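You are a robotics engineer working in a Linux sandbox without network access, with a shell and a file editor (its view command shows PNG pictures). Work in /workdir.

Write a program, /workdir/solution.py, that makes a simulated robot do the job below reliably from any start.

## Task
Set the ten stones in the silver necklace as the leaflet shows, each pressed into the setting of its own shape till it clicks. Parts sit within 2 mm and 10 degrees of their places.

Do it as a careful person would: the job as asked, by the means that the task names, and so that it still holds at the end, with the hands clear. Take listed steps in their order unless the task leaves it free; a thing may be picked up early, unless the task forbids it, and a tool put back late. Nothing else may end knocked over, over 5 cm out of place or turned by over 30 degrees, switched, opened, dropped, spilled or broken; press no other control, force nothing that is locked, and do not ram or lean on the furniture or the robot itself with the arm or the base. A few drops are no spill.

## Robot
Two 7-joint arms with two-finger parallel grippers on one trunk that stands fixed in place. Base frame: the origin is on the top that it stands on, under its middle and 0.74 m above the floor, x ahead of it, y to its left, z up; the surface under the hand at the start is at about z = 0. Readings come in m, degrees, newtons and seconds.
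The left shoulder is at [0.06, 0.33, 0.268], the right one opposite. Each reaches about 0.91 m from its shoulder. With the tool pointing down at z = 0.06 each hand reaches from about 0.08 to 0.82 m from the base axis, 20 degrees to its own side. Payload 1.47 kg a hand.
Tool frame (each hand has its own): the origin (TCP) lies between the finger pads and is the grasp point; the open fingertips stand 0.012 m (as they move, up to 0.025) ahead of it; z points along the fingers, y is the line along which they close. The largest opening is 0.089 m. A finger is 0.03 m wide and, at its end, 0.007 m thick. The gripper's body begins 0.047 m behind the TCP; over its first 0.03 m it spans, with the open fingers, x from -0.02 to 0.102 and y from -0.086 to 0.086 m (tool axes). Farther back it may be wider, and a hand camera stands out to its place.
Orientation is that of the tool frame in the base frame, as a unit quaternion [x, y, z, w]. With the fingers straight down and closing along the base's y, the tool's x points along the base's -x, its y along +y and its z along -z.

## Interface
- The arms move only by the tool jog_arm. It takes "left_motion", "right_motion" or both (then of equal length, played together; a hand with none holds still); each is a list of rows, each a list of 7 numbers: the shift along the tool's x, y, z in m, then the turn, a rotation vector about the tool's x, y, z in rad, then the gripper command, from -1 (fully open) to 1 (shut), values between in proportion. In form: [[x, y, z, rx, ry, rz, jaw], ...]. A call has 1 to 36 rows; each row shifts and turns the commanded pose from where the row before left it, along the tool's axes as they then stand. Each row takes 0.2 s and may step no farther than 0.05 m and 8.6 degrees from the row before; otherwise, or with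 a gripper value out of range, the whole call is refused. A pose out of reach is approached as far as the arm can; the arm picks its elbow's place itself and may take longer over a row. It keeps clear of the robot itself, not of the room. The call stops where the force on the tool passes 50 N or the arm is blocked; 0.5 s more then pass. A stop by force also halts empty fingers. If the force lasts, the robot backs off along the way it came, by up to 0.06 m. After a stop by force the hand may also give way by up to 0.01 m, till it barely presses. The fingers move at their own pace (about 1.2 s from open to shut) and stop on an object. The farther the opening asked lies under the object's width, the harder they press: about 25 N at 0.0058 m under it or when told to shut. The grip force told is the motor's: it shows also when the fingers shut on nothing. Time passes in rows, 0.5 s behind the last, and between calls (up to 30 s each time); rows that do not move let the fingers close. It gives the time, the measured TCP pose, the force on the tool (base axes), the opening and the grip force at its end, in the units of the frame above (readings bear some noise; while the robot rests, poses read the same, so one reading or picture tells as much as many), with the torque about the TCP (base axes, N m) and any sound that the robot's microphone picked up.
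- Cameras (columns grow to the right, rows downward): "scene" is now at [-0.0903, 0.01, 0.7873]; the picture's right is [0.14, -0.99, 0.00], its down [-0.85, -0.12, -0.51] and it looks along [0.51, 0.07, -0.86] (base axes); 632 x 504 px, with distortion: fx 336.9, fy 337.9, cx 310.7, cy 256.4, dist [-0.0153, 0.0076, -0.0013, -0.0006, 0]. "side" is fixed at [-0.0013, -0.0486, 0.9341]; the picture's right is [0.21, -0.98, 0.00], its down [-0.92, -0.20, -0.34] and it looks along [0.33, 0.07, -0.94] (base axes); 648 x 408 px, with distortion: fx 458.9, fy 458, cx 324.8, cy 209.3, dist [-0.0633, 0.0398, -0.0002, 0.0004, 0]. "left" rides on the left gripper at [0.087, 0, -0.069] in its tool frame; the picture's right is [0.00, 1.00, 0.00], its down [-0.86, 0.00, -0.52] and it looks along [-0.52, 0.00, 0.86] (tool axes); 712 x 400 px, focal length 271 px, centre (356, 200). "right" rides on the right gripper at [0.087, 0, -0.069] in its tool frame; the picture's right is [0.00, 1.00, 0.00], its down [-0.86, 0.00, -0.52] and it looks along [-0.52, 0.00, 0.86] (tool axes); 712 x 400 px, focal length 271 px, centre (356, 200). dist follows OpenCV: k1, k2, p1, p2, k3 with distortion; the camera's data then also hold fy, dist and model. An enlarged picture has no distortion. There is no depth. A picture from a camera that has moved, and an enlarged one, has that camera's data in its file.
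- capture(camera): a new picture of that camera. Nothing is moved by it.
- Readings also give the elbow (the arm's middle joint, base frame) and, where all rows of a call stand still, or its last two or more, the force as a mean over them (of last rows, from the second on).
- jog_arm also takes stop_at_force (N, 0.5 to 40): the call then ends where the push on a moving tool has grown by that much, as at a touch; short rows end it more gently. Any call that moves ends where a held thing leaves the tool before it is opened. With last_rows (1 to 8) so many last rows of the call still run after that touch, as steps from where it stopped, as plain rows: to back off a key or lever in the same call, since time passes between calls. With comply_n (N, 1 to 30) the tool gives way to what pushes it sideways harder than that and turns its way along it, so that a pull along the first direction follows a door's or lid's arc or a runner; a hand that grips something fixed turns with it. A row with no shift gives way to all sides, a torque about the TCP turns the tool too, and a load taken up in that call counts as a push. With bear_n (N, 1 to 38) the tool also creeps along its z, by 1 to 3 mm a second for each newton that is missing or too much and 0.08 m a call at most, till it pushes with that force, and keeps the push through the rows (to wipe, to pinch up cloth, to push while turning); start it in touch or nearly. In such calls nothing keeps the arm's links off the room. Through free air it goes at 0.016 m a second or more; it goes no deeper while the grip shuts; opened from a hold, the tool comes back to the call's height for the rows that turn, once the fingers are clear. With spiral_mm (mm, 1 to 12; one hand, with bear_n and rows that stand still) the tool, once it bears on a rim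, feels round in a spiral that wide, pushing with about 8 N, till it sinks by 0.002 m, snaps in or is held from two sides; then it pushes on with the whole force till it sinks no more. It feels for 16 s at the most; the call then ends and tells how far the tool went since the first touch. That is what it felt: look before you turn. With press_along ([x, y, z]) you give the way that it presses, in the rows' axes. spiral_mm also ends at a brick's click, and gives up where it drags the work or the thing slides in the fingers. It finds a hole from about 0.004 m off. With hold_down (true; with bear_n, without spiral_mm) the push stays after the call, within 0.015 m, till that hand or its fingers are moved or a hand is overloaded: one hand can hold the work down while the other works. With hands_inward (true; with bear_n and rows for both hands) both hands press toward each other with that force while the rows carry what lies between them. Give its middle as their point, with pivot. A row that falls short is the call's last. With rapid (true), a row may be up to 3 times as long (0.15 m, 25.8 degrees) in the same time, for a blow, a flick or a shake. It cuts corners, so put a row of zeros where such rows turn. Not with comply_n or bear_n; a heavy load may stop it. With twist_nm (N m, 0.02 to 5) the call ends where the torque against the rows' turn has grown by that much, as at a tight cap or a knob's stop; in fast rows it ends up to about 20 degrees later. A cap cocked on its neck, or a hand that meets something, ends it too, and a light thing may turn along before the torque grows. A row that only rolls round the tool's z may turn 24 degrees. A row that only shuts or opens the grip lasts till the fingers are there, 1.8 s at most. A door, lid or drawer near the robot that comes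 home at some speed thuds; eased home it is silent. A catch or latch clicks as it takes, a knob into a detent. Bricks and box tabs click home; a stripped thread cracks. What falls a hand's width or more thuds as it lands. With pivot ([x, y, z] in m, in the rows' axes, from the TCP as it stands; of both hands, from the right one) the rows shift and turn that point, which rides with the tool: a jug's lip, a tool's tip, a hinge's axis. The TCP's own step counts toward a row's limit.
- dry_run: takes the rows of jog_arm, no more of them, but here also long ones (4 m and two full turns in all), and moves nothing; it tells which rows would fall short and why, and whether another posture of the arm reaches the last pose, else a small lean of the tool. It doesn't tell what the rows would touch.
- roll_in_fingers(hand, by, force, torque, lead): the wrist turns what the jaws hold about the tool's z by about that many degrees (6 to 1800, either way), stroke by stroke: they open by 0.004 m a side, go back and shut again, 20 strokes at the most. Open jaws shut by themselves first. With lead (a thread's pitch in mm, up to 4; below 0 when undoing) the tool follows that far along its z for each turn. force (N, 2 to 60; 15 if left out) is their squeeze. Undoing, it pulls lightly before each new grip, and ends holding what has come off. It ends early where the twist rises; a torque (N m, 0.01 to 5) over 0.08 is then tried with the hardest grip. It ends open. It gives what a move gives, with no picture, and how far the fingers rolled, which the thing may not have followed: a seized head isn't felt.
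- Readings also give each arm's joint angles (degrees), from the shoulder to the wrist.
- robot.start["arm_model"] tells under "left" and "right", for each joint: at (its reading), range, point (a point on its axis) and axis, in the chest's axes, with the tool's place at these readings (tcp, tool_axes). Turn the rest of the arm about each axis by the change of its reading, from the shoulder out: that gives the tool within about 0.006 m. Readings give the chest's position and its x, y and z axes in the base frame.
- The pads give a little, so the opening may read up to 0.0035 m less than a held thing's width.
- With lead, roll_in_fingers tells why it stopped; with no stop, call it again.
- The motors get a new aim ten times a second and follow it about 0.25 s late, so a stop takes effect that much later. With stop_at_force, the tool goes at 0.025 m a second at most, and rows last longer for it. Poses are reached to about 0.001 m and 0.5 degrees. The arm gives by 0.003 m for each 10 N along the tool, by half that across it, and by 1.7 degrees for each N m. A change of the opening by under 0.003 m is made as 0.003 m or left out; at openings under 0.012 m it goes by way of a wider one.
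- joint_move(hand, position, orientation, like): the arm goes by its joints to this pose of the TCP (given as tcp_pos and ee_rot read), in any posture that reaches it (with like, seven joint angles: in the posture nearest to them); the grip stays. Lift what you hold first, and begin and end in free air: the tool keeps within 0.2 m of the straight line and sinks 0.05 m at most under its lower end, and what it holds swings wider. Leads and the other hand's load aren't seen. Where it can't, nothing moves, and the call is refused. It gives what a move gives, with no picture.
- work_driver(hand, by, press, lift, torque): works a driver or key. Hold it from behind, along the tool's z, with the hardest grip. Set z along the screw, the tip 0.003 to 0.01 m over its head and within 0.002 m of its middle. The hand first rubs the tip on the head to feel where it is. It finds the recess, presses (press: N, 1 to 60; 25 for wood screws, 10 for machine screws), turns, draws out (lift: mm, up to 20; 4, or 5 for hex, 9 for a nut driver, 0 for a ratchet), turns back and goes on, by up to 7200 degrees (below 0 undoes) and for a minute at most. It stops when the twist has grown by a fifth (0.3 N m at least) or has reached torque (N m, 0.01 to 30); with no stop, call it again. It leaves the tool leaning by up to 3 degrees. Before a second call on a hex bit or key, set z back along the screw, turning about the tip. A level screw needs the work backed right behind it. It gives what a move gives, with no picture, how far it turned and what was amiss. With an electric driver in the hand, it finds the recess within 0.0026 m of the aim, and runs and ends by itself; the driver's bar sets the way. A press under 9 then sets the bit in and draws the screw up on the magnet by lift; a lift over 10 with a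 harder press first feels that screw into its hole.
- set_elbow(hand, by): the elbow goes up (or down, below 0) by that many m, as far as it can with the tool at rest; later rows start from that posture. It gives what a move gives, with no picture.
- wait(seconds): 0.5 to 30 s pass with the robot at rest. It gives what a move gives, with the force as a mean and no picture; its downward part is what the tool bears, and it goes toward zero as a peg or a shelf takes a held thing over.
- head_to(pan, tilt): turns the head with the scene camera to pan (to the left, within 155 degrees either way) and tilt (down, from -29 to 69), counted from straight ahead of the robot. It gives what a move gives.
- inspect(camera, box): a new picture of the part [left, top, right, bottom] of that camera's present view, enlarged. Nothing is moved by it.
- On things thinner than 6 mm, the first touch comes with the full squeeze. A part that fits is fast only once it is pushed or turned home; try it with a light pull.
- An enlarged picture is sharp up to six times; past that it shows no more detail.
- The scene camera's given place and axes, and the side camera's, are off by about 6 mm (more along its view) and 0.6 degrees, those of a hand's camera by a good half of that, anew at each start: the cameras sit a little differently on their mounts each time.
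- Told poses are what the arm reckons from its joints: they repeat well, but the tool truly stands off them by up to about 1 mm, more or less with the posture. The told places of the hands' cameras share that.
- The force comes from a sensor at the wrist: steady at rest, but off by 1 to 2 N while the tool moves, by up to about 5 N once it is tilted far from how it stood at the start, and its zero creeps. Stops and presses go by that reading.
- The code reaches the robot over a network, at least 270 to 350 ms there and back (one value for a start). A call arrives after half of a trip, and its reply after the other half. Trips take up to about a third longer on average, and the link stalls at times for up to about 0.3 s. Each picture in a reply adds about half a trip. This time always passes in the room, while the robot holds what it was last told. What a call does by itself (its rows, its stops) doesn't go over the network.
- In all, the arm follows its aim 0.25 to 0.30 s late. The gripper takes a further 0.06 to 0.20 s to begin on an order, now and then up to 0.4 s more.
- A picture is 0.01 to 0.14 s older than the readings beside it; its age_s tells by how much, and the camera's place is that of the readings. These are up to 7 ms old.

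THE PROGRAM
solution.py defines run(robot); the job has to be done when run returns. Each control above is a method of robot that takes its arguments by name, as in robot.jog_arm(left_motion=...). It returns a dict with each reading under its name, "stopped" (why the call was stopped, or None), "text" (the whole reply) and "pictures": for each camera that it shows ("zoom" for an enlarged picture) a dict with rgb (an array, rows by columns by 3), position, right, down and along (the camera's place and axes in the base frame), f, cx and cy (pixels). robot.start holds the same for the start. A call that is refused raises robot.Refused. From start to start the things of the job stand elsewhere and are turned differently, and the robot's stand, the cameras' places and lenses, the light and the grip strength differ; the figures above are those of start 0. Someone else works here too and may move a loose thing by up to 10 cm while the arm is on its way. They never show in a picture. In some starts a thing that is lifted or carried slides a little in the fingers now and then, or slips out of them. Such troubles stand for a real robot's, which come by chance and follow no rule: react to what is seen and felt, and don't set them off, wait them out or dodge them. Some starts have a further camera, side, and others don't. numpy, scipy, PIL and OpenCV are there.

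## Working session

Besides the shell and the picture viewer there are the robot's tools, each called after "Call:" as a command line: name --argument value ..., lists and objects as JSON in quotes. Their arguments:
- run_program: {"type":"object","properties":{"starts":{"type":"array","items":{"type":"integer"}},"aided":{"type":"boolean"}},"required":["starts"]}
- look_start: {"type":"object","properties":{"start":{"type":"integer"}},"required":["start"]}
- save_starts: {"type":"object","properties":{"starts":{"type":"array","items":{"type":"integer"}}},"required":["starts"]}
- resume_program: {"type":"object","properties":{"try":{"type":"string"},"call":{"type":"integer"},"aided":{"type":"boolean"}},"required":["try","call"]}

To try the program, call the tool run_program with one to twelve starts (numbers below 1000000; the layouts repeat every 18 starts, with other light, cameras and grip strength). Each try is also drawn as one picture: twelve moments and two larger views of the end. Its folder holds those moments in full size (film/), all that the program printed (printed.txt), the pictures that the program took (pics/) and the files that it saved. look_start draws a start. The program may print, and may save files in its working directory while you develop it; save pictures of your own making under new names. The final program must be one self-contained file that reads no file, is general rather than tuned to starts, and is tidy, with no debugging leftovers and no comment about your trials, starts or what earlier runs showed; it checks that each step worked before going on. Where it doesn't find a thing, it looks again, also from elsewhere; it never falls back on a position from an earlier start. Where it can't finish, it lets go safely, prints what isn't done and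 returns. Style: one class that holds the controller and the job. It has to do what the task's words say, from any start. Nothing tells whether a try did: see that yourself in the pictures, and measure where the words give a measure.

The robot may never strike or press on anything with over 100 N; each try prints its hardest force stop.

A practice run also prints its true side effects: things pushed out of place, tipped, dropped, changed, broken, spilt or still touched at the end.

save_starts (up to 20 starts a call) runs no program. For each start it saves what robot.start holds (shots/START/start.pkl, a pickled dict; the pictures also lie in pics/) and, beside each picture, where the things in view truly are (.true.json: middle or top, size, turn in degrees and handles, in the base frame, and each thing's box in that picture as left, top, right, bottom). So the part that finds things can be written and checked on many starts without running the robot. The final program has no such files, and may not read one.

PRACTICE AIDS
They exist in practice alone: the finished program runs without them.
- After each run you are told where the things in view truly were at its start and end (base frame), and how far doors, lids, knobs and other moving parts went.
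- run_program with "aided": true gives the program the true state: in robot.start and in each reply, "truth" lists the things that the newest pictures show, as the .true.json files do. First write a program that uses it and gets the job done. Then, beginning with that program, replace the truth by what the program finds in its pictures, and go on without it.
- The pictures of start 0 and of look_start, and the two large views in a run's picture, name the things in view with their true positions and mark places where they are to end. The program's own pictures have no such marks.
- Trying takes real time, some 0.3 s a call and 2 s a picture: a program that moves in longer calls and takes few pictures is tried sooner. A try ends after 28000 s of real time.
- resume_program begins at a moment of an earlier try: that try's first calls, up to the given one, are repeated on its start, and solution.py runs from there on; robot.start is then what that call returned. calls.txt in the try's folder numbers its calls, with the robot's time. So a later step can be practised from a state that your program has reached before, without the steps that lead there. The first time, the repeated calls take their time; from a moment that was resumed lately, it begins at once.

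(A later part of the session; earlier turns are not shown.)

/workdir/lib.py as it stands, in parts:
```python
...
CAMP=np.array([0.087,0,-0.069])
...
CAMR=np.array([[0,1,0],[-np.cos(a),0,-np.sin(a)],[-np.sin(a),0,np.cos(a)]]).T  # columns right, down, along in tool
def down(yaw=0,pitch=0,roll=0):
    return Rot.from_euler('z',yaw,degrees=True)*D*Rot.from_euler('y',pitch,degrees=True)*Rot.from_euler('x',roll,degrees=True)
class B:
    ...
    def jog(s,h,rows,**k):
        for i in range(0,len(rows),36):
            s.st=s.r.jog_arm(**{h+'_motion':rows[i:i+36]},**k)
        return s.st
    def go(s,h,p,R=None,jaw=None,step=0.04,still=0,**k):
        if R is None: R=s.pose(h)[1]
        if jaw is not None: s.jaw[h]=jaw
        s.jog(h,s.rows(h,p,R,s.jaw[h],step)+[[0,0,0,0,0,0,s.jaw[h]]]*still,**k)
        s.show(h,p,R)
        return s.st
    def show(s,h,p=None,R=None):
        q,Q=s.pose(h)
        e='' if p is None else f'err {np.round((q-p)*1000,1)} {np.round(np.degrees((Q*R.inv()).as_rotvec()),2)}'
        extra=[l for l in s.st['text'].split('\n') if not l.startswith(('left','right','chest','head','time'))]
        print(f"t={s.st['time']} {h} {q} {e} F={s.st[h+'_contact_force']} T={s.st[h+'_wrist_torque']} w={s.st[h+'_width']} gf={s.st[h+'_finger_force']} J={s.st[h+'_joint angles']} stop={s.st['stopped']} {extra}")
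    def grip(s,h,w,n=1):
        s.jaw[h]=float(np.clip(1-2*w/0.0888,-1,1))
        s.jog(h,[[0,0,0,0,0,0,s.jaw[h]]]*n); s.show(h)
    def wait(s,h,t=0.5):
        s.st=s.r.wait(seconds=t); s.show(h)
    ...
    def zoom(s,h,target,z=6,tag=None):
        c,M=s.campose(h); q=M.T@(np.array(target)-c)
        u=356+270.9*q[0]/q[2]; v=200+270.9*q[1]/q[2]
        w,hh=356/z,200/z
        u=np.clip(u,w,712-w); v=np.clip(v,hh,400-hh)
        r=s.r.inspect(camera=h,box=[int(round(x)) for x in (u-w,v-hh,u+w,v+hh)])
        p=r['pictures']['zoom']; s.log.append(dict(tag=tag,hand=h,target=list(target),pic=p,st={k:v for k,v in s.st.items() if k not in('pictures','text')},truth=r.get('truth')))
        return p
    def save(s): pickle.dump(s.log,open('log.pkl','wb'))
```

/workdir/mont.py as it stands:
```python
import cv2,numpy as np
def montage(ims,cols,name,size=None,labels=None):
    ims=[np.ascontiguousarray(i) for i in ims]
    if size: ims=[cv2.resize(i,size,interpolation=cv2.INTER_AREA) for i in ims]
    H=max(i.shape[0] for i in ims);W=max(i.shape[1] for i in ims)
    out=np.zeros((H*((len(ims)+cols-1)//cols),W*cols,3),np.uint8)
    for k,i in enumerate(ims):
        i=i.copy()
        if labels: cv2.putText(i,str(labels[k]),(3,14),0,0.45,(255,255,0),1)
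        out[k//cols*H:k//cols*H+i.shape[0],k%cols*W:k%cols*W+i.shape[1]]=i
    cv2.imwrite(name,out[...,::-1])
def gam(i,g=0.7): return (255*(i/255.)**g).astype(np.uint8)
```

View /workdir/v/a.png

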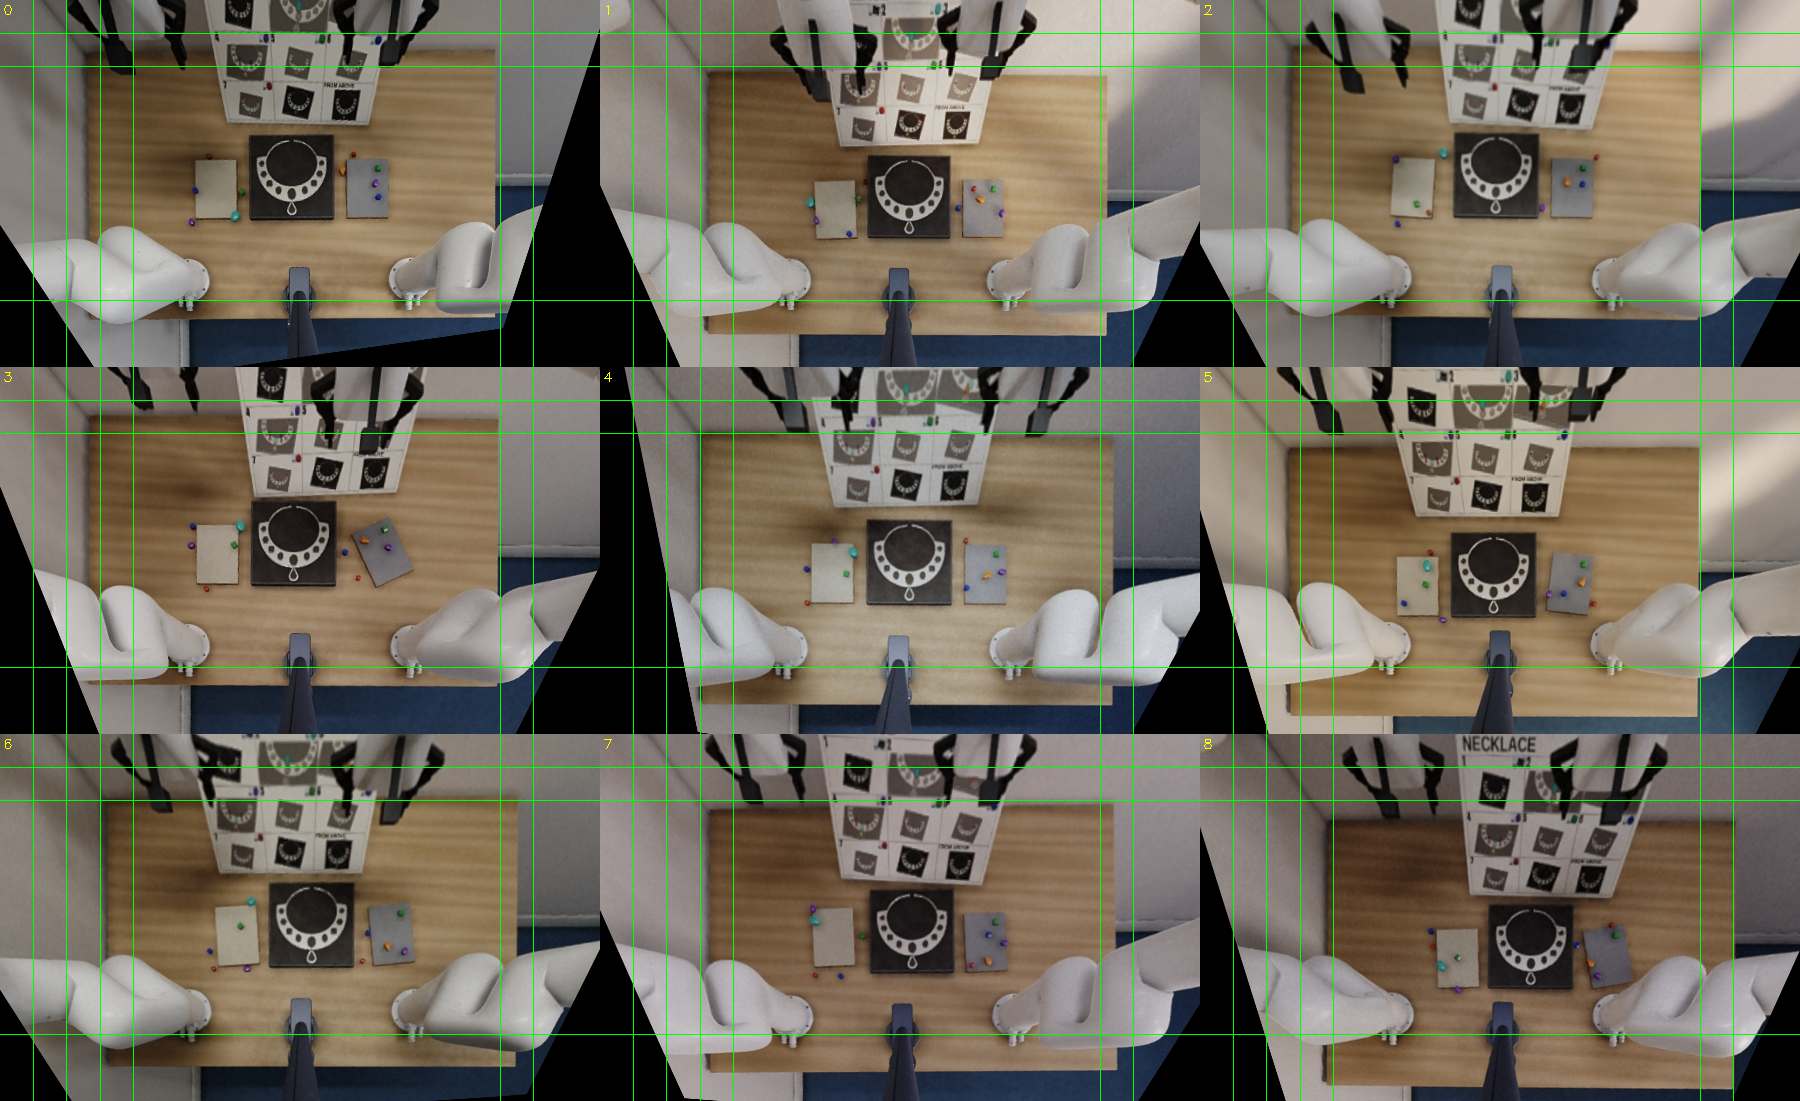

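View /workdir/v/b.png

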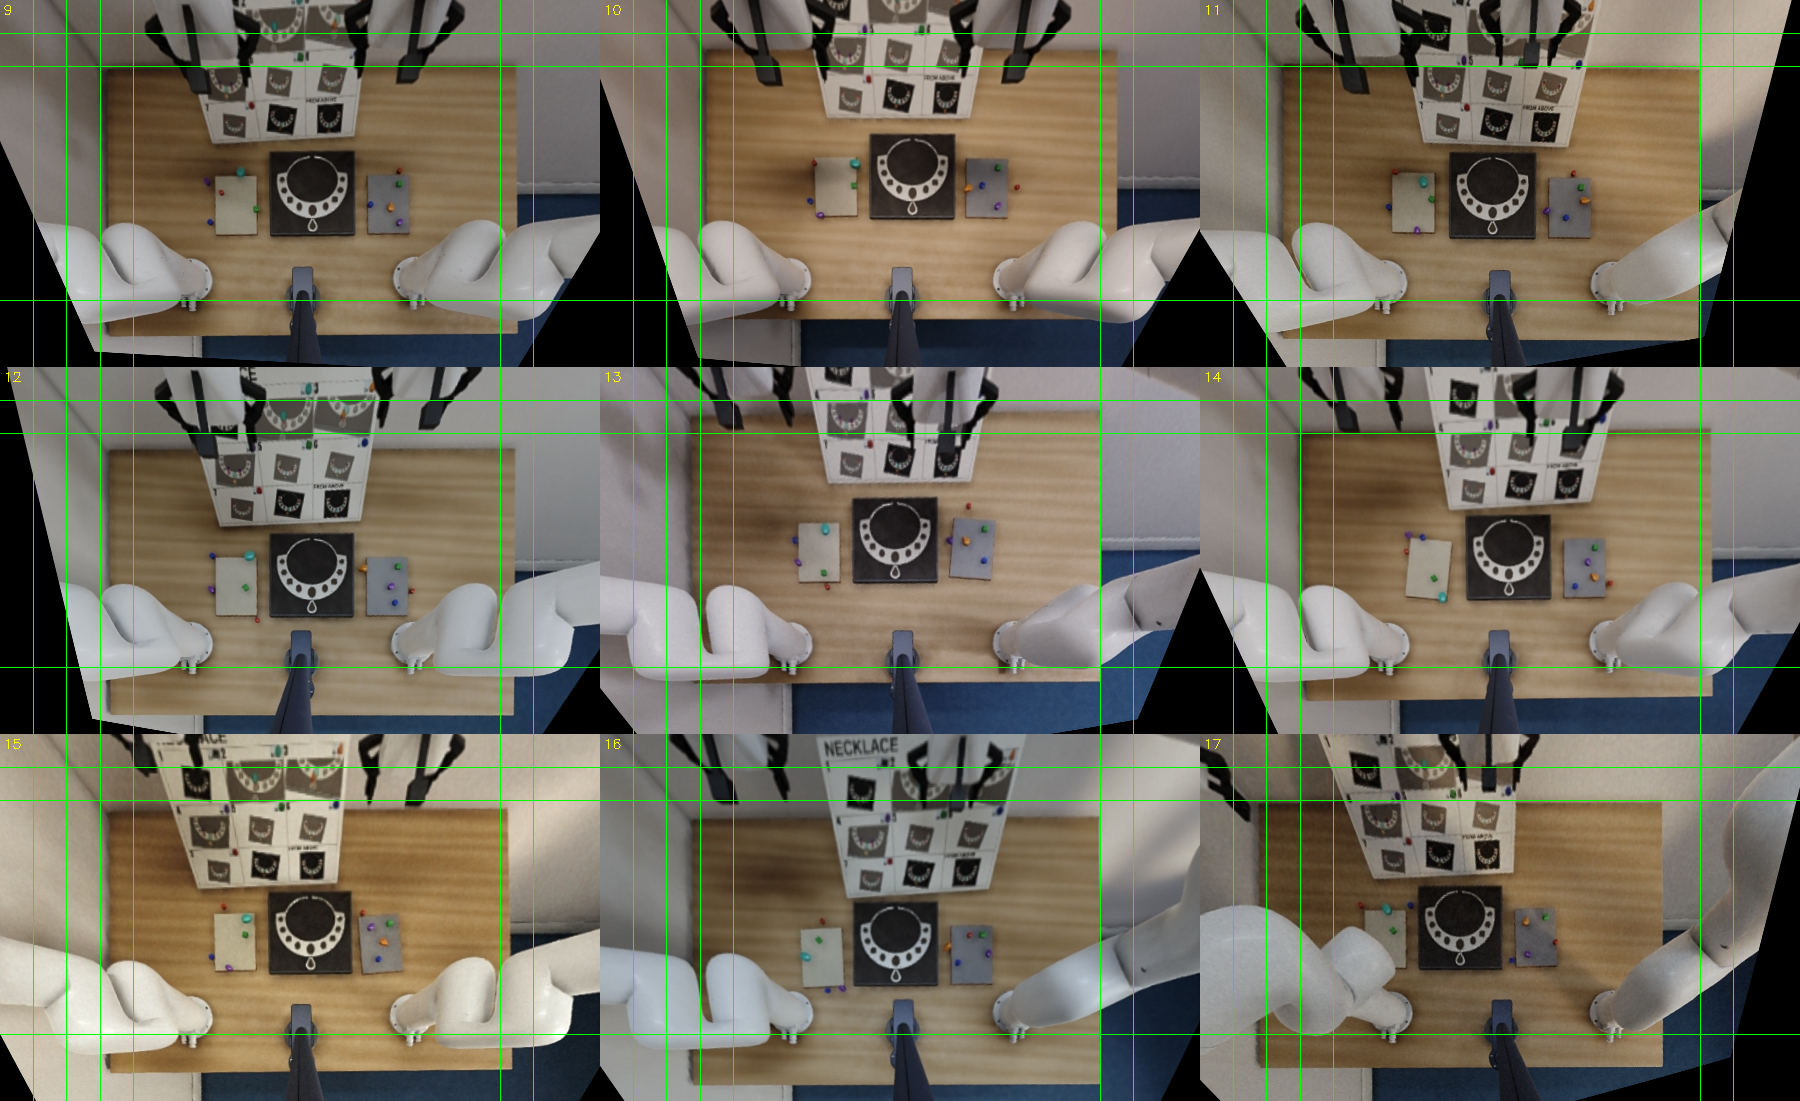

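```bash
cd /workdir && cat > kin.py <<'EOF'
import numpy as np
from scipy.spatial.transform import Rotation as Rot
class Arm:
    def __init__(s,start,hand):
        m=start['arm_model'][hand]; A=np.array(start['chest axes']).T; c=np.array(start['chest position'])
        s.q0=np.radians(m['at']); s.lim=np.radians(m['range'])
        s.pt=np.array(m['point'])@A.T+c; ax=np.array(m['axis'])@A.T; s.ax=ax/np.linalg.norm(ax,axis=1)[:,None]
        s.tcp=A@m['tcp']+c; s.R=Rot.from_matrix(A@np.array(m['tool_axes']).T).as_matrix()
        s.K=np.array([np.cross(np.eye(3),a) for a in s.ax]); s.K2=s.K@s.K
    def fk(s,q):
        q=np.atleast_2d(q); n=len(q); d=q-s.q0
        R=np.tile(np.eye(3),(n,1,1)); t=np.zeros((n,3)); P=np.zeros((n,7,3)); A=np.zeros((n,7,3))
        for i in range(7):
            P[:,i]=R@s.pt[i]+t; A[:,i]=R@s.ax[i]
            R=R@(np.eye(3)+np.sin(d[:,i])[:,None,None]*s.K[i]+(1-np.cos(d[:,i]))[:,None,None]*s.K2[i])
            t=P[:,i]-R@s.pt[i]
        return R@s.tcp+t,R@s.R,P,A
    def ik(s,p,R,seeds,it=30,margin=0.1):
        q=np.array(seeds,float)
        for k in range(it):
            t,T,P,A=s.fk(q)
            e=np.hstack([p-t,0.3*Rot.from_matrix(R@T.transpose(0,2,1)).as_rotvec()])
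            J=np.concatenate([np.cross(A,t[:,None]-P),0.3*A],2).transpose(0,2,1)
            dq=(J.transpose(0,2,1)@np.linalg.solve(J@J.transpose(0,2,1)+1e-4*np.eye(6),e[...,None]))[...,0]
            dq/=np.maximum(1,np.abs(dq).max(1)/0.5)[:,None]
            q=np.clip(q+dq,s.lim[:,0]+margin,s.lim[:,1]-margin)
        return q[np.linalg.norm(e,axis=1)<3e-4]
EOF
python3 -c "
from kin import *
import pickle
np.set_printoptions(precision=4,suppress=True,linewidth=160)
st=pickle.load(open('shots/0/start.pkl','rb'))
a=Arm(st,'left')
for J in ([67.8, -61.1, -28.3, 176.2, -41.3, 58.4, -104.4],[64.1, -59.8, -24.5, 176.7, -37.7, 56.3, -109.5],[58.0, -61.2, -23.1, 175.0, -33.0, 58.9, -118.4],[67.9, -51.9, -63.8, 166.5, -56.3, 40.9, -175.3],[71.0, -49.9, -77.9, 157.0, -62.8, 42.4, -175.4],[134.7, -46.1, -117.7, 107.4, -29.8, 83.7, -147.9],[51.9, -60.1, -37.0, 157.9, -32.3, 78.5, -141.7]):
    t,R,P,A=a.fk(np.radians(J)); P=P[0];A=A[0]
    bend=P[4]+A[4]*((P[3]-P[4])@A[4])
    print(t[0],'el',P[3],'ax',A[3],'bend',bend,'p2',P[2],'wr',P[4])
t,R,P,A=a.fk(np.zeros(7));print(t,R,P,A)
a=Arm(st,'right');t,R,P,A=a.fk(np.zeros(7));print(t,R,P,A)
"
```

```text
[0.2458 0.1841 0.1316] el [-0.0057  0.5562  0.4501] ax [ 0.7285  0.5451 -0.415 ] bend [0.039  0.5438 0.5122] p2 [-0.0371  0.5674  0.4097] wr [0.1658 0.262  0.3645]
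[0.2461 0.1853 0.131 ] el [-0.0208  0.5457  0.4567] ax [ 0.7273  0.5854 -0.3583] bend [0.0219 0.5313 0.5198] p2 [-0.0508  0.5577  0.4155] wr [0.1624 0.261  0.3633]
[0.2564 0.2026 0.1436] el [-0.0465  0.5389  0.4515] ax [ 0.6797  0.648  -0.3437] bend [-0.0058  0.531   0.517 ] p2 [-0.0763  0.5477  0.4092] wr [0.1697 0.2725 0.3766]
[0.3489 0.2132 0.1151] el [0.022  0.5481 0.4671] ax [ 0.2006  0.6792 -0.706 ] bend [0.087  0.5677 0.5044] p2 [-0.027   0.5436  0.4489] wr [0.2604 0.3318 0.3267]
[0.4086 0.289  0.0972] el [0.0376 0.5519 0.4652] ax [-0.007   0.6638 -0.7479] bend [0.0991 0.5874 0.4961] p2 [-0.0132  0.5418  0.4568] wr [0.3073 0.385  0.3145]
[0.4667 0.2666 0.072 ] el [0.2532 0.4595 0.4537] ax [ 0.1012  0.7633 -0.638 ] bend [0.3105 0.4883 0.4972] p2 [0.2083 0.4801 0.4712] wr [0.5384 0.3073 0.3167]
[0.2988 0.3014 0.1988] el [-0.0592  0.5329  0.4504] ax [ 0.4431  0.7291 -0.5216] bend [-0.0232  0.557   0.5146] p2 [-0.0969  0.5298  0.4141] wr [0.2394 0.3481 0.4457]
[[-0.0412  0.3301  1.1503]] [[[-1.      0.0003 -0.0001]
  [-0.0003 -1.      0.    ]
  [-0.0001  0.      1.    ]]] [[[ 0.0599  0.33    0.268 ]
  [ 0.0599  0.33    0.268 ]
  [ 0.0599  0.33    0.561 ]
  [ 0.1124  0.3301  0.561 ]
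  [ 0.0349  0.3301  0.9035]
  [ 0.0349  0.3301  0.9035]
  [-0.0411  0.3301  1.0005]]] [[[ 0.      0.     -1.    ]
  [-0.0004  1.      0.    ]
  [-0.      0.0001 -1.    ]
  [-0.0003  1.      0.    ]
  [ 0.      0.     -1.    ]
  [-0.0003  1.      0.0001]
  [ 0.0001 -0.     -1.    ]]]
[[-0.0409 -0.3301  1.1503]] [[[-1.      0.0003  0.0001]
  [-0.0003 -1.      0.0002]
  [ 0.0001  0.0002  1.    ]]] [[[ 0.0601 -0.33    0.268 ]
  [ 0.0601 -0.33    0.268 ]
  [ 0.0602 -0.3299  0.561 ]
  [ 0.1126 -0.33    0.5611]
  [ 0.0352 -0.33    0.9036]
  [ 0.0352 -0.33    0.9036]
  [-0.0409 -0.33    1.0005]]] [[[ 0.      0.      1.    ]
  [-0.0004  1.      0.    ]
  [ 0.     -0.      1.    ]
  [-0.0004  1.     -0.    ]
  [ 0.0001  0.0001  1.    ]
  [-0.0004  1.     -0.0001]
  [ 0.0001  0.0002  1.    ]]]
```

```bash
cd /workdir && cat >> lib.py <<'EOF'
from kin import Arm
def best_q(b,h,p,R,wall=0.6):
    a=Arm(b.r.start,h); q0=np.radians(b.st[h+'_joint angles'])
    rng=np.random.default_rng(0)
    seeds=np.radians([0,0,0,100,0,90,0])+rng.normal(size=(80,7))*np.radians([60,25,50,20,40,30,90])
    Q=a.ik(np.array(p),R.as_matrix(),np.vstack([q0,seeds]))
    if not len(Q): return None
    t,T,P,A=a.fk(Q)
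    mid=a.lim.mean(1); half=(a.lim[:,1]-a.lim[:,0])/2
    c=(((Q-mid)/half)**4).sum(1)-3*P[:,3,2]+100*np.maximum(0,P[:,3,1]-(wall-0.13))+0.02*((Q-q0)**2).sum(1)
    return Q[np.argmin(c)]
def jm(b,h,p,R,q=None):
    if q is None: q=best_q(b,h,p,R)
    print('want',np.round(np.degrees(q),1))
    try:
        b.st=b.r.joint_move(hand=h,position=[float(x) for x in p],orientation=[float(x) for x in R.as_quat()],like=[float(x) for x in np.degrees(q)])
    except b.r.Refused as e:
        print('REFUSED',e); return False
    b.show(h,p,R); return True
def frame(z,x):
    z=np.array(z,float);z/=np.linalg.norm(z);x=np.array(x,float);x-=z*(x@z);x/=np.linalg.norm(x)
    return Rot.from_matrix(np.array([x,np.cross(z,x),z]).T)
EOF
cat > solution.py <<'EOF'
import sys; sys.path.insert(0,'/workdir')
from lib import *
def run(robot):
    b=B(robot)
    r=robot.dry_run(right_motion=[[0,0,0.1,0,0,0,-1],[0.1,0,0,0,0,0,-1]]); print(r)
    r=robot.dry_run(right_motion=[[0,0,0.1,0,0,0,-1],[0.3,-0.2,0,0,0,2,-1]]); print(r)
    h='right'
    jm(b,h,[0.33,-0.1,0.25],down(90))
    b.wait(h)
    jm(b,h,[0.33,-0.1,0.15],down(180))
    b.wait(h)
    for i in range(3):
        b.go(h,[0.33,-0.1,0.08],down(180),step=0.01)
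        b.go(h,[0.33,-0.1,0.15],down(180),step=0.01)
    for i in range(3):
        b.jog(h,[[0,0,0,0,0,0,-1]]*5); b.show(h)
    for i in range(4):
        b.jog(h,[[0,0,0.0005,0,0,0,-1]]); b.show(h)
    # right fingers in view of left camera
    c=np.array([0.36,0.0,0.2])
    jm(b,'right',c,down(90+90))
    Rl=frame([0,-np.cos(0.54),-np.sin(0.54)*-1],[0,0,1]) 
    Rl=frame([0,-1,0.0],[0,0,1])
    al=Rl.apply(CAMR[:,2]); 
    Rl=Rot.align_vectors([[0,-1,0]],[al])[0]*Rl
    pl=c-0.26*np.array([0,-1,0])-Rl.apply(CAMP)
    print(pl,Rl.as_matrix())
    Rl=frame([0,-1,0.0],[0,0,1]); al=Rl.apply(CAMR[:,2]); pl=c-0.26*al-Rl.apply(CAMP)
    q=best_q(b,'left',pl,Rl); print(pl,q, Arm(robot.start,'left').fk(q)[2])
    b.save()
EOF
```

```text
(no output)
```

Call:
run_program --starts '[0]' --aided true

```text
start 0: the program ran to its end; ended at 39 s after 20 calls; force stops 0; side effects: none; picture: runs/005_start0/film.png
truly, at the start (base frame, m): large oval turquoise middle [0.246, 0.187, 0.015], turned -120.0 degrees; amber drop middle [0.381, -0.13, 0.006], turned 93.0 degrees; oval amethyst middle [0.341, -0.226, 0.014], turned -103.0 degrees; oval amethyst middle [0.233, 0.319, 0.006], turned 96.0 degrees; square jade middle [0.321, 0.169, 0.006], turned -42.0 degrees; square jade middle [0.386, -0.235, 0.014], turned -90.0 degrees; six-sided lapis middle [0.301, -0.235, 0.014], turned 82.0 degrees; six-sided lapis middle [0.323, 0.304, 0.014], turned 78.0 degrees; round carnelian middle [0.428, 0.266, 0.006], turned -73.0 degrees; round carnelian middle [0.431, -0.164, 0.007], turned -79.0 degrees; necklace leaflet middle [0.619, -0.001, 0.133], turned -91.0 degrees; grey stone pad middle [0.33, -0.205, 0.004], turned -90.0 degrees; silver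 necklace middle [0.36, 0.02, 0.013], turned -90.0 degrees; cream stone pad middle [0.33, 0.245, 0.004], turned -90.0 degrees
truly, at the end (base frame, m): large oval turquoise middle [0.246, 0.187, 0.015], turned -120.0 degrees; amber drop middle [0.381, -0.13, 0.006], turned 93.0 degrees; oval amethyst middle [0.341, -0.226, 0.014], turned -103.0 degrees; oval amethyst middle [0.233, 0.319, 0.006], turned 96.0 degrees; square jade middle [0.321, 0.169, 0.006], turned -42.0 degrees; square jade middle [0.386, -0.235, 0.014], turned -90.0 degrees; six-sided lapis middle [0.301, -0.235, 0.014], turned 82.0 degrees; six-sided lapis middle [0.323, 0.304, 0.014], turned 78.0 degrees; round carnelian middle [0.428, 0.266, 0.006], turned -73.0 degrees; round carnelian middle [0.431, -0.164, 0.007], turned -79.0 degrees; silver necklace middle [0.36, 0.02, 0.013], turned -90.0 degrees; necklace leaflet middle [0.619, -0.001, 0.133], turned -91.0 degrees; grey stone pad middle [0.33, -0.205, 0.004], turned -90.0 degrees; cream stone pad middle [0.33, 0.245, 0.004], turned -90.0 degrees
 22.8, 151.5, 4.6, 34.7, 37.0] stop=None []
t=21.8 right [ 0.3303 -0.0999  0.1507] err [0.3 0.1 0.7] [ 0.11 -0.   -0.11] F=[-0.1, 0.4, 0.3] T=[-0.05, -0.03, -0.01] w=0.0888 gf=0.1 J=[19.2, -17.1, 20.9, 147.0, 8.1, 49.3, 34.1] stop=None []
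t=24.3 right [ 0.3301 -0.1005  0.0794] err [ 0.1 -0.5 -0.6] [-0.   -0.23  0.34] F=[0.1, 0.1, 0.2] T=[-0.01, 0.01, 0.0] w=0.0888 gf=0.1 J=[18.0, -6.7, 22.9, 151.8, 4.5, 34.3, 36.7] stop=None []
t=26.8 right [ 0.3299 -0.0992  0.1504] err [-0.1  0.8  0.4] [-0.34  0.   -0.11] F=[-0.1, 0.1, 0.0] T=[-0.01, -0.01, 0.0] w=0.0888 gf=0.1 J=[19.1, -16.9, 21.3, 146.8, 7.6, 49.5, 34.7] stop=None []
t=28.8 right [ 0.33   -0.0992  0.1502]  F=[-0.1, 0.0, 0.1] T=[0.0, -0.01, 0.0] w=0.0888 gf=0.1 J=[19.0, -16.8, 21.3, 146.7, 7.6, 49.5, 34.7] stop=None []
t=30.7 right [ 0.33   -0.0992  0.1502]  F=[0.0, 0.3, 0.1] T=[-0.04, 0.01, -0.01] w=0.0888 gf=0.0 J=[19.0, -16.8, 21.3, 146.7, 7.6, 49.5, 34.7] stop=None []
t=32.6 right [ 0.33   -0.0992  0.1502]  F=[0.0, 0.1, 0.1] T=[-0.02, -0.01, 0.0] w=0.0888 gf=0.1 J=[19.1, -16.8, 21.3, 146.7, 7.6, 49.5, 34.7] stop=None []
t=33.8 right [ 0.33   -0.0992  0.1502]  F=[-0.1, 0.0, 0.0] T=[0.0, -0.02, 0.0] w=0.0888 gf=0.1 J=[19.1, -16.8, 21.3, 146.7, 7.6, 49.5, 34.7] stop=None []
t=34.9 right [ 0.33   -0.0995  0.1489]  F=[-0.1, 0.1, -0.2] T=[-0.02, -0.02, 0.0] w=0.0888 gf=0.0 J=[19.0, -16.7, 21.4, 146.8, 7.6, 49.3, 34.7] stop=None []
t=36.1 right [ 0.3301 -0.0994  0.1491]  F=[0.1, 0.0, 0.1] T=[-0.01, 0.01, -0.01] w=0.0888 gf=0.0 J=[19.0, -16.7, 21.4, 146.8, 7.6, 49.3, 34.7] stop=None []
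t=37.2 right [ 0.3301 -0.0994  0.1478]  F=[-0.2, -0.1, 0.1] T=[0.02, -0.03, 0.0] w=0.0888 gf=0.0 J=[19.0, -16.5, 21.4, 146.9, 7.5, 49.0, 34.7] stop=None []
want [ 21.6  -3.   25.7 124.8   1.5  57.9  46.6]
t=38.9 right [3.600e-01 2.000e-04 2.005e-01] err [0.  0.2 0.5] [-0.11  0.    0.11] F=[-0.1, 0.5, -0.1] T=[-0.04, -0.03, 0.0] w=0.0888 gf=0.0 J=[20.1, -3.0, 27.3, 124.6, 1.5, 58.1, 46.5] stop=None []
[0.36       0.15599274 0.16110926] [[ 0.         -1.          0.        ]
 [ 0.5162344   0.         -0.85644734]
 [ 0.85644734  0.          0.5162344 ]]
[0.36       0.15367631 0.24722094] [ 0.53968064 -0.12981503 -0.792728    2.68677293  1.31052846  1.62271911
 -2.59047003] [[[0.059868   0.330024   0.268     ]
  [0.059868   0.330024   0.268     ]
  [0.02738276 0.34944752 0.558539  ]
  [0.07786217 0.3627944  0.56332865]
  [0.3202042  0.4004613  0.31197628]
  [0.3202042  0.4004613  0.31197628]
  [0.35998016 0.30347634 0.24720598]]]
```

```bash
cd /workdir && cut -c1-900 runs/005_start0/printed.txt
```

```text
{'stopped': None, 'text': 'every row is in reach', 'every row is in reach': '', 'truth': [{'name': 'large oval turquoise', 'centre': [0.246, 0.187, 0.015], 'size': [0.023, 0.031, 0.014], 'yaw': -120.0, 'tilt': 0, 'foot_top_z': [0.008, 0.022]}, {'name': 'amber drop', 'centre': [0.381, -0.13, 0.006], 'size': [0.018, 0.027, 0.013], 'yaw': 93.0, 'tilt': 0, 'foot_top_z': [0.0, 0.013]}, {'name': 'oval amethyst', 'centre': [0.341, -0.226, 0.014], 'size': [0.016, 0.022, 0.012], 'yaw': -103.0, 'tilt': 0, 'foot_top_z': [0.008, 0.02]}, {'name': 'oval amethyst', 'centre': [0.233, 0.319, 0.006], 'size': [0.016, 0.022, 0.012], 'yaw': 96.0, 'tilt': 0, 'foot_top_z': [0.0, 0.012]}, {'name': 'square jade', 'centre': [0.321, 0.169, 0.006], 'size': [0.016, 0.016, 0.011], 'yaw': -42.0, 'tilt':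 0, 'foot_top_z': [0.0, 0.011]}, {'name': 'square jade', 'centre': [0.386, -0.235, 0.014], 'size': [0.016, 0.016, 0.0
{'stopped': None, 'text': "right hand would fall short: row 2 (row 2: the arm would meet the robot's body; short by 0.077 m and 24.0 degrees; no clear posture reaches the last pose from here)", 'right hand would fall short': "row 2 (row 2: the arm would meet the robot's body; short by 0.077 m and 24.0 degrees; no clear posture reaches the last pose from here)", 'truth': [{'name': 'large oval turquoise', 'centre': [0.246, 0.187, 0.015], 'size': [0.023, 0.031, 0.014], 'yaw': -120.0, 'tilt': 0, 'foot_top_z': [0.008, 0.022]}, {'name': 'amber drop', 'centre': [0.381, -0.13, 0.006], 'size': [0.018, 0.027, 0.013], 'yaw': 93.0, 'tilt': 0, 'foot_top_z': [0.0, 0.013]}, {'name': 'oval amethyst', 'centre': [0.341, -0.226, 0.014], 'size': [0.016, 0.022, 0.012], 'yaw': -103.0, 'tilt': 0, 'foot_top_z': [0.008, 0.02]}, {'name': 'oval amethyst', 'centre': [0.233, 0.319, 0.006], 'size': [0.016, 0.022, 0.0
want [ -1.4 -29.3  35.7 135.4  17.7  70.  114.5]
t=6.8 right [ 0.3304 -0.0996  0.2498] err [ 0.4  0.4 -0.2] [-0.32  0.16  0.16] F=[0.0, 0.1, 0.1] T=[-0.01, 0.0, -0.01] w=0.0888 gf=0.0 J=[-0.6, -28.6, 35.2, 135.1, 16.9, 70.1, 115.0] stop=None []
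t=8.2 right [ 0.3304 -0.0995  0.2499]  F=[-0.2, -0.2, 0.0] T=[0.02, -0.02, -0.01] w=0.0888 gf=0.1 J=[-0.6, -28.6, 35.2, 135.1, 16.9, 70.1, 115.0] stop=None []
want [ 22.  -16.8  18.2 147.1   6.9  49.1  35. ]
t=10.9 right [ 0.3299 -0.0998  0.1497] err [-0.1  0.2 -0.3] [ 0.    0.23 -0.11] F=[0.0, 0.0, 0.2] T=[0.0, -0.01, 0.0] w=0.0888 gf=0.0 J=[19.4, -16.9, 20.7, 147.0, 8.0, 49.3, 34.1] stop=None []
t=12.2 right [ 0.3301 -0.0998  0.1499]  F=[-0.3, 0.0, -0.1] T=[0.0, -0.05, 0.0] w=0.0888 gf=0.1 J=[19.3, -16.9, 20.8, 147.0, 8.0, 49.3, 34.2] stop=None []
t=14.5 right [ 0.3298 -0.1001  0.0804] err [-0.2 -0.1  0.4] [-0.   -0.23  0.34] F=[-0.2, -0.1, 0.2] T=[0.01, -0.03, 0.0] w=0.0888 gf=0.0 J=[18.2, -6.8, 22.7, 151.8, 4.5, 34.5, 36.8] stop=None []
t=16.9 right [ 0.3299 -0.1001  0.1493] err [-0.1 -0.1 -0.7] [ 0.11  0.11 -0.11] F=[-0.2, 0.1, 0.2] T=[-0.01, -0.03, -0.01] w=0.0888 gf=0.2 J=[19.3, -17.0, 20.8, 147.1, 8.1, 49.1, 34.1] stop=None []
t=19.2 right [ 0.3302 -0.1     0.0798] err [ 0.2  0.  -0.2] [ 0.    0.11 -0.11] F=[0.0, 0.2, 0.2] T=[-0.02, 0.0, 0.0] w=0.0888 gf=0.1 J=[18.1, -6.5, 22.8, 151.5, 4.6, 34.7, 37.0] stop=None []
t=21.8 right [ 0.3303 -0.0999  0.1507] err [0.3 0.1 0.7] [ 0.11 -0.   -0.11] F=[-0.1, 0.4, 0.3] T=[-0.05, -0.03, -0.01] w=0.0888 gf=0.1 J=[19.2, -17.1, 20.9, 147.0, 8.1, 49.3, 34.1] stop=None []
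t=24.3 right [ 0.3301 -0.1005  0.0794] err [ 0.1 -0.5 -0.6] [-0.   -0.23  0.34] F=[0.1, 0.1, 0.2] T=[-0.01, 0.01, 0.0] w=0.0888 gf=0.1 J=[18.0, -6.7, 22.9, 151.8, 4.5, 34.3, 36.7] stop=None []
t=26.8 right [ 0.3299 -0.0992  0.1504] err [-0.1  0.8  0.4] [-0.34  0.   -0.11] F=[-0.1, 0.1, 0.0] T=[-0.01, -0.01, 0.0] w=0.0888 gf=0.1 J=[19.1, -16.9, 21.3, 146.8, 7.6, 49.5, 34.7] stop=None []
t=28.8 right [ 0.33   -0.0992  0.1502]  F=[-0.1, 0.0, 0.1] T=[0.0, -0.01, 0.0] w=0.0888 gf=0.1 J=[19.0, -16.8, 21.3, 146.7, 7.6, 49.5, 34.7] stop=None []
t=30.7 right [ 0.33   -0.0992  0.1502]  F=[0.0, 0.3, 0.1] T=[-0.04, 0.01, -0.01] w=0.0888 gf=0.0 J=[19.0, -16.8, 21.3, 146.7, 7.6, 49.5, 34.7] stop=None []
t=32.6 right [ 0.33   -0.0992  0.1502]  F=[0.0, 0.1, 0.1] T=[-0.02, -0.01, 0.0] w=0.0888 gf=0.1 J=[19.1, -16.8, 21.3, 146.7, 7.6, 49.5, 34.7] stop=None []
t=33.8 right [ 0.33   -0.0992  0.1502]  F=[-0.1, 0.0, 0.0] T=[0.0, -0.02, 0.0] w=0.0888 gf=0.1 J=[19.1, -16.8, 21.3, 146.7, 7.6, 49.5, 34.7] stop=None []
t=34.9 right [ 0.33   -0.0995  0.1489]  F=[-0.1, 0.1, -0.2] T=[-0.02, -0.02, 0.0] w=0.0888 gf=0.0 J=[19.0, -16.7, 21.4, 146.8, 7.6, 49.3, 34.7] stop=None []
t=36.1 right [ 0.3301 -0.0994  0.1491]  F=[0.1, 0.0, 0.1] T=[-0.01, 0.01, -0.01] w=0.0888 gf=0.0 J=[19.0, -16.7, 21.4, 146.8, 7.6, 49.3, 34.7] stop=None []
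t=37.2 right [ 0.3301 -0.0994  0.1478]  F=[-0.2, -0.1, 0.1] T=[0.02, -0.03, 0.0] w=0.0888 gf=0.0 J=[19.0, -16.5, 21.4, 146.9, 7.5, 49.0, 34.7] stop=None []
want [ 21.6  -3.   25.7 124.8   1.5  57.9  46.6]
t=38.9 right [3.600e-01 2.000e-04 2.005e-01] err [0.  0.2 0.5] [-0.11  0.    0.11] F=[-0.1, 0.5, -0.1] T=[-0.04, -0.03, 0.0] w=0.0888 gf=0.0 J=[20.1, -3.0, 27.3, 124.6, 1.5, 58.1, 46.5] stop=None []
[0.36       0.15599274 0.16110926] [[ 0.         -1.          0.        ]
 [ 0.5162344   0.         -0.85644734]
 [ 0.85644734  0.          0.5162344 ]]
[0.36       0.15367631 0.24722094] [ 0.53968064 -0.12981503 -0.792728    2.68677293  1.31052846  1.62271911
 -2.59047003] [[[0.059868   0.330024   0.268     ]
  [0.059868   0.330024   0.268     ]
  [0.02738276 0.34944752 0.558539  ]
  [0.07786217 0.3627944  0.56332865]
  [0.3202042  0.4004613  0.31197628]
  [0.3202042  0.4004613  0.31197628]
  [0.35998016 0.30347634 0.24720598]]]
```

```bash
cd /workdir && cat > solution.py <<'EOF'
import sys; sys.path.insert(0,'/workdir')
from lib import *
def run(robot):
    b=B(robot)
    c=np.array([0.36,-0.02,0.2])
    jm(b,'right',c,down(180))
    Rl=frame([0,-np.cos(0.54),np.sin(0.54)],[0,0,1]); al=Rl.apply(CAMR[:,2]); pl=c-0.30*al-Rl.apply(CAMP)
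    print(al,pl)
    q=best_q(b,'left',pl,Rl)
    if q is None or not jm(b,'left',pl,Rl,q):
        Rl=frame([0,-1,0.0],[0,0,1]); al=Rl.apply(CAMR[:,2]); pl=c-0.28*al-Rl.apply(CAMP)
        jm(b,'left',pl,Rl)
    b.wait('left')
    b.zoom('left',c+[0,0,0.08],1,'all')
    b.zoom('right',c+[0,0,0.0],1,'own')
    b.grip('right',0.016); b.wait('right')
    b.zoom('left',c+[0,0,0.015],4,'face16')
    b.zoom('left',c+[0,0,0.08],1.5,'face16')
    b.zoom('right',c+[0,0,0.0],3,'own16')
    jm(b,'right',c,down(90+180))
    for w in (0.016,0.0,0.025,0.04,0.06):
        b.grip('right',w); b.wait('right')
        b.zoom('left',c+[0,0,0.015],4,f'edge{w}')
        if w==0.025: b.zoom('left',c+[0,0,0.08],1.5,'edge all')
        b.zoom('right',c+[0,0,-0.01],3,f'own{w}')
    b.save()
EOF
```

```text
(no output)
```

Call:
run_program --starts '[17]'

```text
start 17: the program ran to its end; ended at 40 s after 33 calls; force stops 0; side effects: none; picture: runs/006_start17/film.png
truly, at the start (base frame, m): large oval turquoise middle [0.365, 0.338, 0.015], turned 125.0 degrees; amber drop middle [0.329, -0.075, 0.014], turned -104.0 degrees; oval amethyst middle [0.23, -0.079, 0.014], turned 146.0 degrees; oval amethyst middle [0.247, 0.407, 0.014], turned 141.0 degrees; square jade middle [0.302, 0.319, 0.014], turned 128.0 degrees; square jade middle [0.341, -0.133, 0.014], turned -88.0 degrees; six-sided lapis middle [0.215, -0.032, 0.008], turned -178.0 degrees; six-sided lapis middle [0.382, 0.27, 0.006], turned 166.0 degrees; round carnelian middle [0.382, 0.419, 0.006], turned -172.0 degrees; round carnelian middle [0.267, -0.162, 0.014], turned 115.0 degrees; necklace leaflet middle [0.567, 0.176, 0.133], turned -88.0 degrees; silver necklace middle [0.31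, 0.12, 0.013], turned -90.0 degrees; grey stone pad middle [0.284, -0.105, 0.004], turned -88.0 degrees; cream stone pad middle [0.28, 0.345, 0.004], turned -90.0 degrees
truly, at the end (base frame, m): large oval turquoise middle [0.365, 0.338, 0.015], turned 125.0 degrees; amber drop middle [0.329, -0.075, 0.014], turned -104.0 degrees; oval amethyst middle [0.23, -0.079, 0.014], turned 146.0 degrees; oval amethyst middle [0.247, 0.407, 0.014], turned 141.0 degrees; square jade middle [0.302, 0.319, 0.014], turned 128.0 degrees; square jade middle [0.341, -0.133, 0.014], turned -88.0 degrees; six-sided lapis middle [0.215, -0.032, 0.008], turned -178.0 degrees; six-sided lapis middle [0.382, 0.27, 0.006], turned 166.0 degrees; round carnelian middle [0.382, 0.419, 0.006], turned -172.0 degrees; round carnelian middle [0.267, -0.162, 0.014], turned 115.0 degrees; grey stone pad middle [0.284, -0.105, 0.004], turned -88.0 degrees; silver necklace middle [0.31, 0.12, 0.013], turned -90.0 degrees; necklace leaflet middle [0.567, 0.176, 0.133], turned -88.0 degrees; cream stone pad middle [0.28, 0.345, 0.004], turned -90.0 degrees
hing moved
want [  -6.2   -7.4   -8.3  154.    77.3   97.  -147.4]
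t=11.5 left [0.36   0.1507 0.2572] err [ 0.  -0.1 -0.3] [ 0.17  0.17 -0.06] F=[-0.4, 0.1, -0.3] T=[-0.04, -0.04, 0.07] w=0.0888 gf=0.1 J=[-8.2, -7.4, -6.3, 154.0, 77.4, 97.1, -147.2] stop=None []
t=12.8 left [0.3602 0.1509 0.2574]  F=[-0.4, 0.1, -0.4] T=[-0.06, -0.04, 0.07] w=0.0888 gf=0.0 J=[-8.2, -7.4, -6.3, 154.0, 77.4, 97.1, -147.1] stop=None []
t=15.7 right [ 0.36   -0.02    0.1999]  F=[0.0, 0.0, 0.0] T=[0.01, 0.01, 0.0] w=0.0157 gf=0.1 J=[25.3, -5.8, 20.2, 127.8, 2.4, 57.6, 44.0] stop=None []
t=17.0 right [ 0.36   -0.02    0.1999]  F=[0.1, 0.0, 0.0] T=[0.0, 0.02, 0.01] w=0.0157 gf=0.0 J=[25.3, -5.8, 20.2, 127.8, 2.4, 57.6, 44.0] stop=None []
want [ 29.3  -5.6  16.3 127.8   1.9  57.7 -45.5]
t=21.1 right [ 0.3601 -0.0199  0.1997] err [ 0.1  0.1 -0.3] [-0. -0.  0.] F=[0.1, 0.1, -0.3] T=[-0.01, 0.01, 0.0] w=0.0157 gf=0.1 J=[29.3, -5.6, 16.2, 127.8, 1.8, 57.6, -45.5] stop=None []
t=22.2 right [ 0.3601 -0.0199  0.1997]  F=[0.3, 0.1, -0.4] T=[-0.01, 0.05, 0.0] w=0.0157 gf=0.0 J=[29.3, -5.6, 16.2, 127.8, 1.8, 57.6, -45.4] stop=None []
t=23.5 right [ 0.3601 -0.0199  0.1997]  F=[0.3, 0.3, -0.2] T=[-0.04, 0.04, 0.0] w=0.0157 gf=0.0 J=[29.3, -5.6, 16.2, 127.8, 1.8, 57.6, -45.4] stop=None []
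t=25.8 right [ 0.36   -0.0199  0.1997]  F=[0.4, 0.3, -0.3] T=[-0.04, 0.06, 0.0] w=0.0 gf=23.3 J=[29.3, -5.6, 16.2, 127.8, 1.8, 57.6, -45.4] stop=None []
t=27.1 right [ 0.36   -0.0199  0.1997]  F=[0.1, 0.0, -0.5] T=[0.0, 0.01, 0.0] w=0.0 gf=23.0 J=[29.3, -5.6, 16.2, 127.8, 1.8, 57.6, -45.4] stop=None []
t=29.6 right [ 0.3601 -0.0199  0.1996]  F=[0.4, 0.1, -0.6] T=[-0.01, 0.06, 0.0] w=0.0249 gf=0.0 J=[29.3, -5.6, 16.2, 127.8, 1.8, 57.6, -45.4] stop=None []
t=30.9 right [ 0.36   -0.0199  0.1996]  F=[0.3, 0.2, -0.3] T=[-0.02, 0.05, 0.0] w=0.0249 gf=0.0 J=[29.3, -5.6, 16.2, 127.8, 1.8, 57.6, -45.4] stop=None []
t=33.7 right [ 0.3601 -0.0199  0.1996]  F=[0.4, 0.2, -0.4] T=[-0.03, 0.06, 0.0] w=0.04 gf=0.1 J=[29.3, -5.6, 16.2, 127.8, 1.8, 57.6, -45.4] stop=None []
t=35.0 right [ 0.3601 -0.0199  0.1996]  F=[0.5, 0.0, -0.4] T=[0.01, 0.08, 0.0] w=0.04 gf=0.0 J=[29.3, -5.6, 16.2, 127.8, 1.8, 57.6, -45.4] stop=None []
t=37.3 right [ 0.3601 -0.0199  0.1995]  F=[0.2, 0.3, -0.4] T=[-0.05, 0.02, 0.0] w=0.0599 gf=0.1 J=[29.3, -5.6, 16.2, 127.8, 1.8, 57.6, -45.4] stop=None []
t=38.6 right [ 0.3601 -0.0199  0.1995]  F=[0.2, 0.1, -0.3] T=[-0.02, 0.03, 0.0] w=0.0599 gf=0.1 J=[29.3, -5.6, 16.2, 127.8, 1.8, 57.6, -45.4] stop=None []
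```

```bash
cd /workdir && R=$(ls -d runs/* | tail -1); cut -c1-300 $R/printed.txt; python3 -c "
from mont import *
import pickle
L=pickle.load(open('$R/log.pkl','rb'))
ims=[gam(l['pic']['rgb'],0.5) for l in L]
montage(ims[:8],2,'v/a.png',labels=[l['tag'] for l in L]); montage(ims[8:],2,'v/b.png',labels=[l['tag'] for l in L[8:]])
"
```

```text
want [ 24.8  -5.8  20.7 127.8   2.4  57.7  44. ]
t=4.5 right [ 0.3599 -0.02    0.2   ] err [-0.1  0.   0. ] [-0.   -0.    0.11] F=[0.2, -0.3, 0.2] T=[0.05, 0.04, 0.0] w=0.0888 gf=0.1 J=[25.3, -5.8, 20.2, 127.8, 2.4, 57.7, 44.0] stop=None []
[-1.04855910e-16 -9.99997003e-01 -2.44832907e-03] [0.36       0.17608737 0.16158923]
want [ 65.   97.6 -41.5 134.6 -94.3 172.3 -50.6]
REFUSED it found no way there; nothing moved
want [  -6.2   -7.4   -8.3  154.    77.3   97.  -147.4]
t=11.5 left [0.36   0.1507 0.2572] err [ 0.  -0.1 -0.3] [ 0.17  0.17 -0.06] F=[-0.4, 0.1, -0.3] T=[-0.04, -0.04, 0.07] w=0.0888 gf=0.1 J=[-8.2, -7.4, -6.3, 154.0, 77.4, 97.1, -147.2] stop=None []
t=12.8 left [0.3602 0.1509 0.2574]  F=[-0.4, 0.1, -0.4] T=[-0.06, -0.04, 0.07] w=0.0888 gf=0.0 J=[-8.2, -7.4, -6.3, 154.0, 77.4, 97.1, -147.1] stop=None []
t=15.7 right [ 0.36   -0.02    0.1999]  F=[0.0, 0.0, 0.0] T=[0.01, 0.01, 0.0] w=0.0157 gf=0.1 J=[25.3, -5.8, 20.2, 127.8, 2.4, 57.6, 44.0] stop=None []
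t=17.0 right [ 0.36   -0.02    0.1999]  F=[0.1, 0.0, 0.0] T=[0.0, 0.02, 0.01] w=0.0157 gf=0.0 J=[25.3, -5.8, 20.2, 127.8, 2.4, 57.6, 44.0] stop=None []
want [ 29.3  -5.6  16.3 127.8   1.9  57.7 -45.5]
t=21.1 right [ 0.3601 -0.0199  0.1997] err [ 0.1  0.1 -0.3] [-0. -0.  0.] F=[0.1, 0.1, -0.3] T=[-0.01, 0.01, 0.0] w=0.0157 gf=0.1 J=[29.3, -5.6, 16.2, 127.8, 1.8, 57.6, -45.5] stop=None []
t=22.2 right [ 0.3601 -0.0199  0.1997]  F=[0.3, 0.1, -0.4] T=[-0.01, 0.05, 0.0] w=0.0157 gf=0.0 J=[29.3, -5.6, 16.2, 127.8, 1.8, 57.6, -45.4] stop=None []
t=23.5 right [ 0.3601 -0.0199  0.1997]  F=[0.3, 0.3, -0.2] T=[-0.04, 0.04, 0.0] w=0.0157 gf=0.0 J=[29.3, -5.6, 16.2, 127.8, 1.8, 57.6, -45.4] stop=None []
t=25.8 right [ 0.36   -0.0199  0.1997]  F=[0.4, 0.3, -0.3] T=[-0.04, 0.06, 0.0] w=0.0 gf=23.3 J=[29.3, -5.6, 16.2, 127.8, 1.8, 57.6, -45.4] stop=None []
t=27.1 right [ 0.36   -0.0199  0.1997]  F=[0.1, 0.0, -0.5] T=[0.0, 0.01, 0.0] w=0.0 gf=23.0 J=[29.3, -5.6, 16.2, 127.8, 1.8, 57.6, -45.4] stop=None []
t=29.6 right [ 0.3601 -0.0199  0.1996]  F=[0.4, 0.1, -0.6] T=[-0.01, 0.06, 0.0] w=0.0249 gf=0.0 J=[29.3, -5.6, 16.2, 127.8, 1.8, 57.6, -45.4] stop=None []
t=30.9 right [ 0.36   -0.0199  0.1996]  F=[0.3, 0.2, -0.3] T=[-0.02, 0.05, 0.0] w=0.0249 gf=0.0 J=[29.3, -5.6, 16.2, 127.8, 1.8, 57.6, -45.4] stop=None []
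t=33.7 right [ 0.3601 -0.0199  0.1996]  F=[0.4, 0.2, -0.4] T=[-0.03, 0.06, 0.0] w=0.04 gf=0.1 J=[29.3, -5.6, 16.2, 127.8, 1.8, 57.6, -45.4] stop=None []
t=35.0 right [ 0.3601 -0.0199  0.1996]  F=[0.5, 0.0, -0.4] T=[0.01, 0.08, 0.0] w=0.04 gf=0.0 J=[29.3, -5.6, 16.2, 127.8, 1.8, 57.6, -45.4] stop=None []
t=37.3 right [ 0.3601 -0.0199  0.1995]  F=[0.2, 0.3, -0.4] T=[-0.05, 0.02, 0.0] w=0.0599 gf=0.1 J=[29.3, -5.6, 16.2, 127.8, 1.8, 57.6, -45.4] stop=None []
t=38.6 right [ 0.3601 -0.0199  0.1995]  F=[0.2, 0.1, -0.3] T=[-0.02, 0.03, 0.0] w=0.0599 gf=0.1 J=[29.3, -5.6, 16.2, 127.8, 1.8, 57.6, -45.4] stop=None []
```

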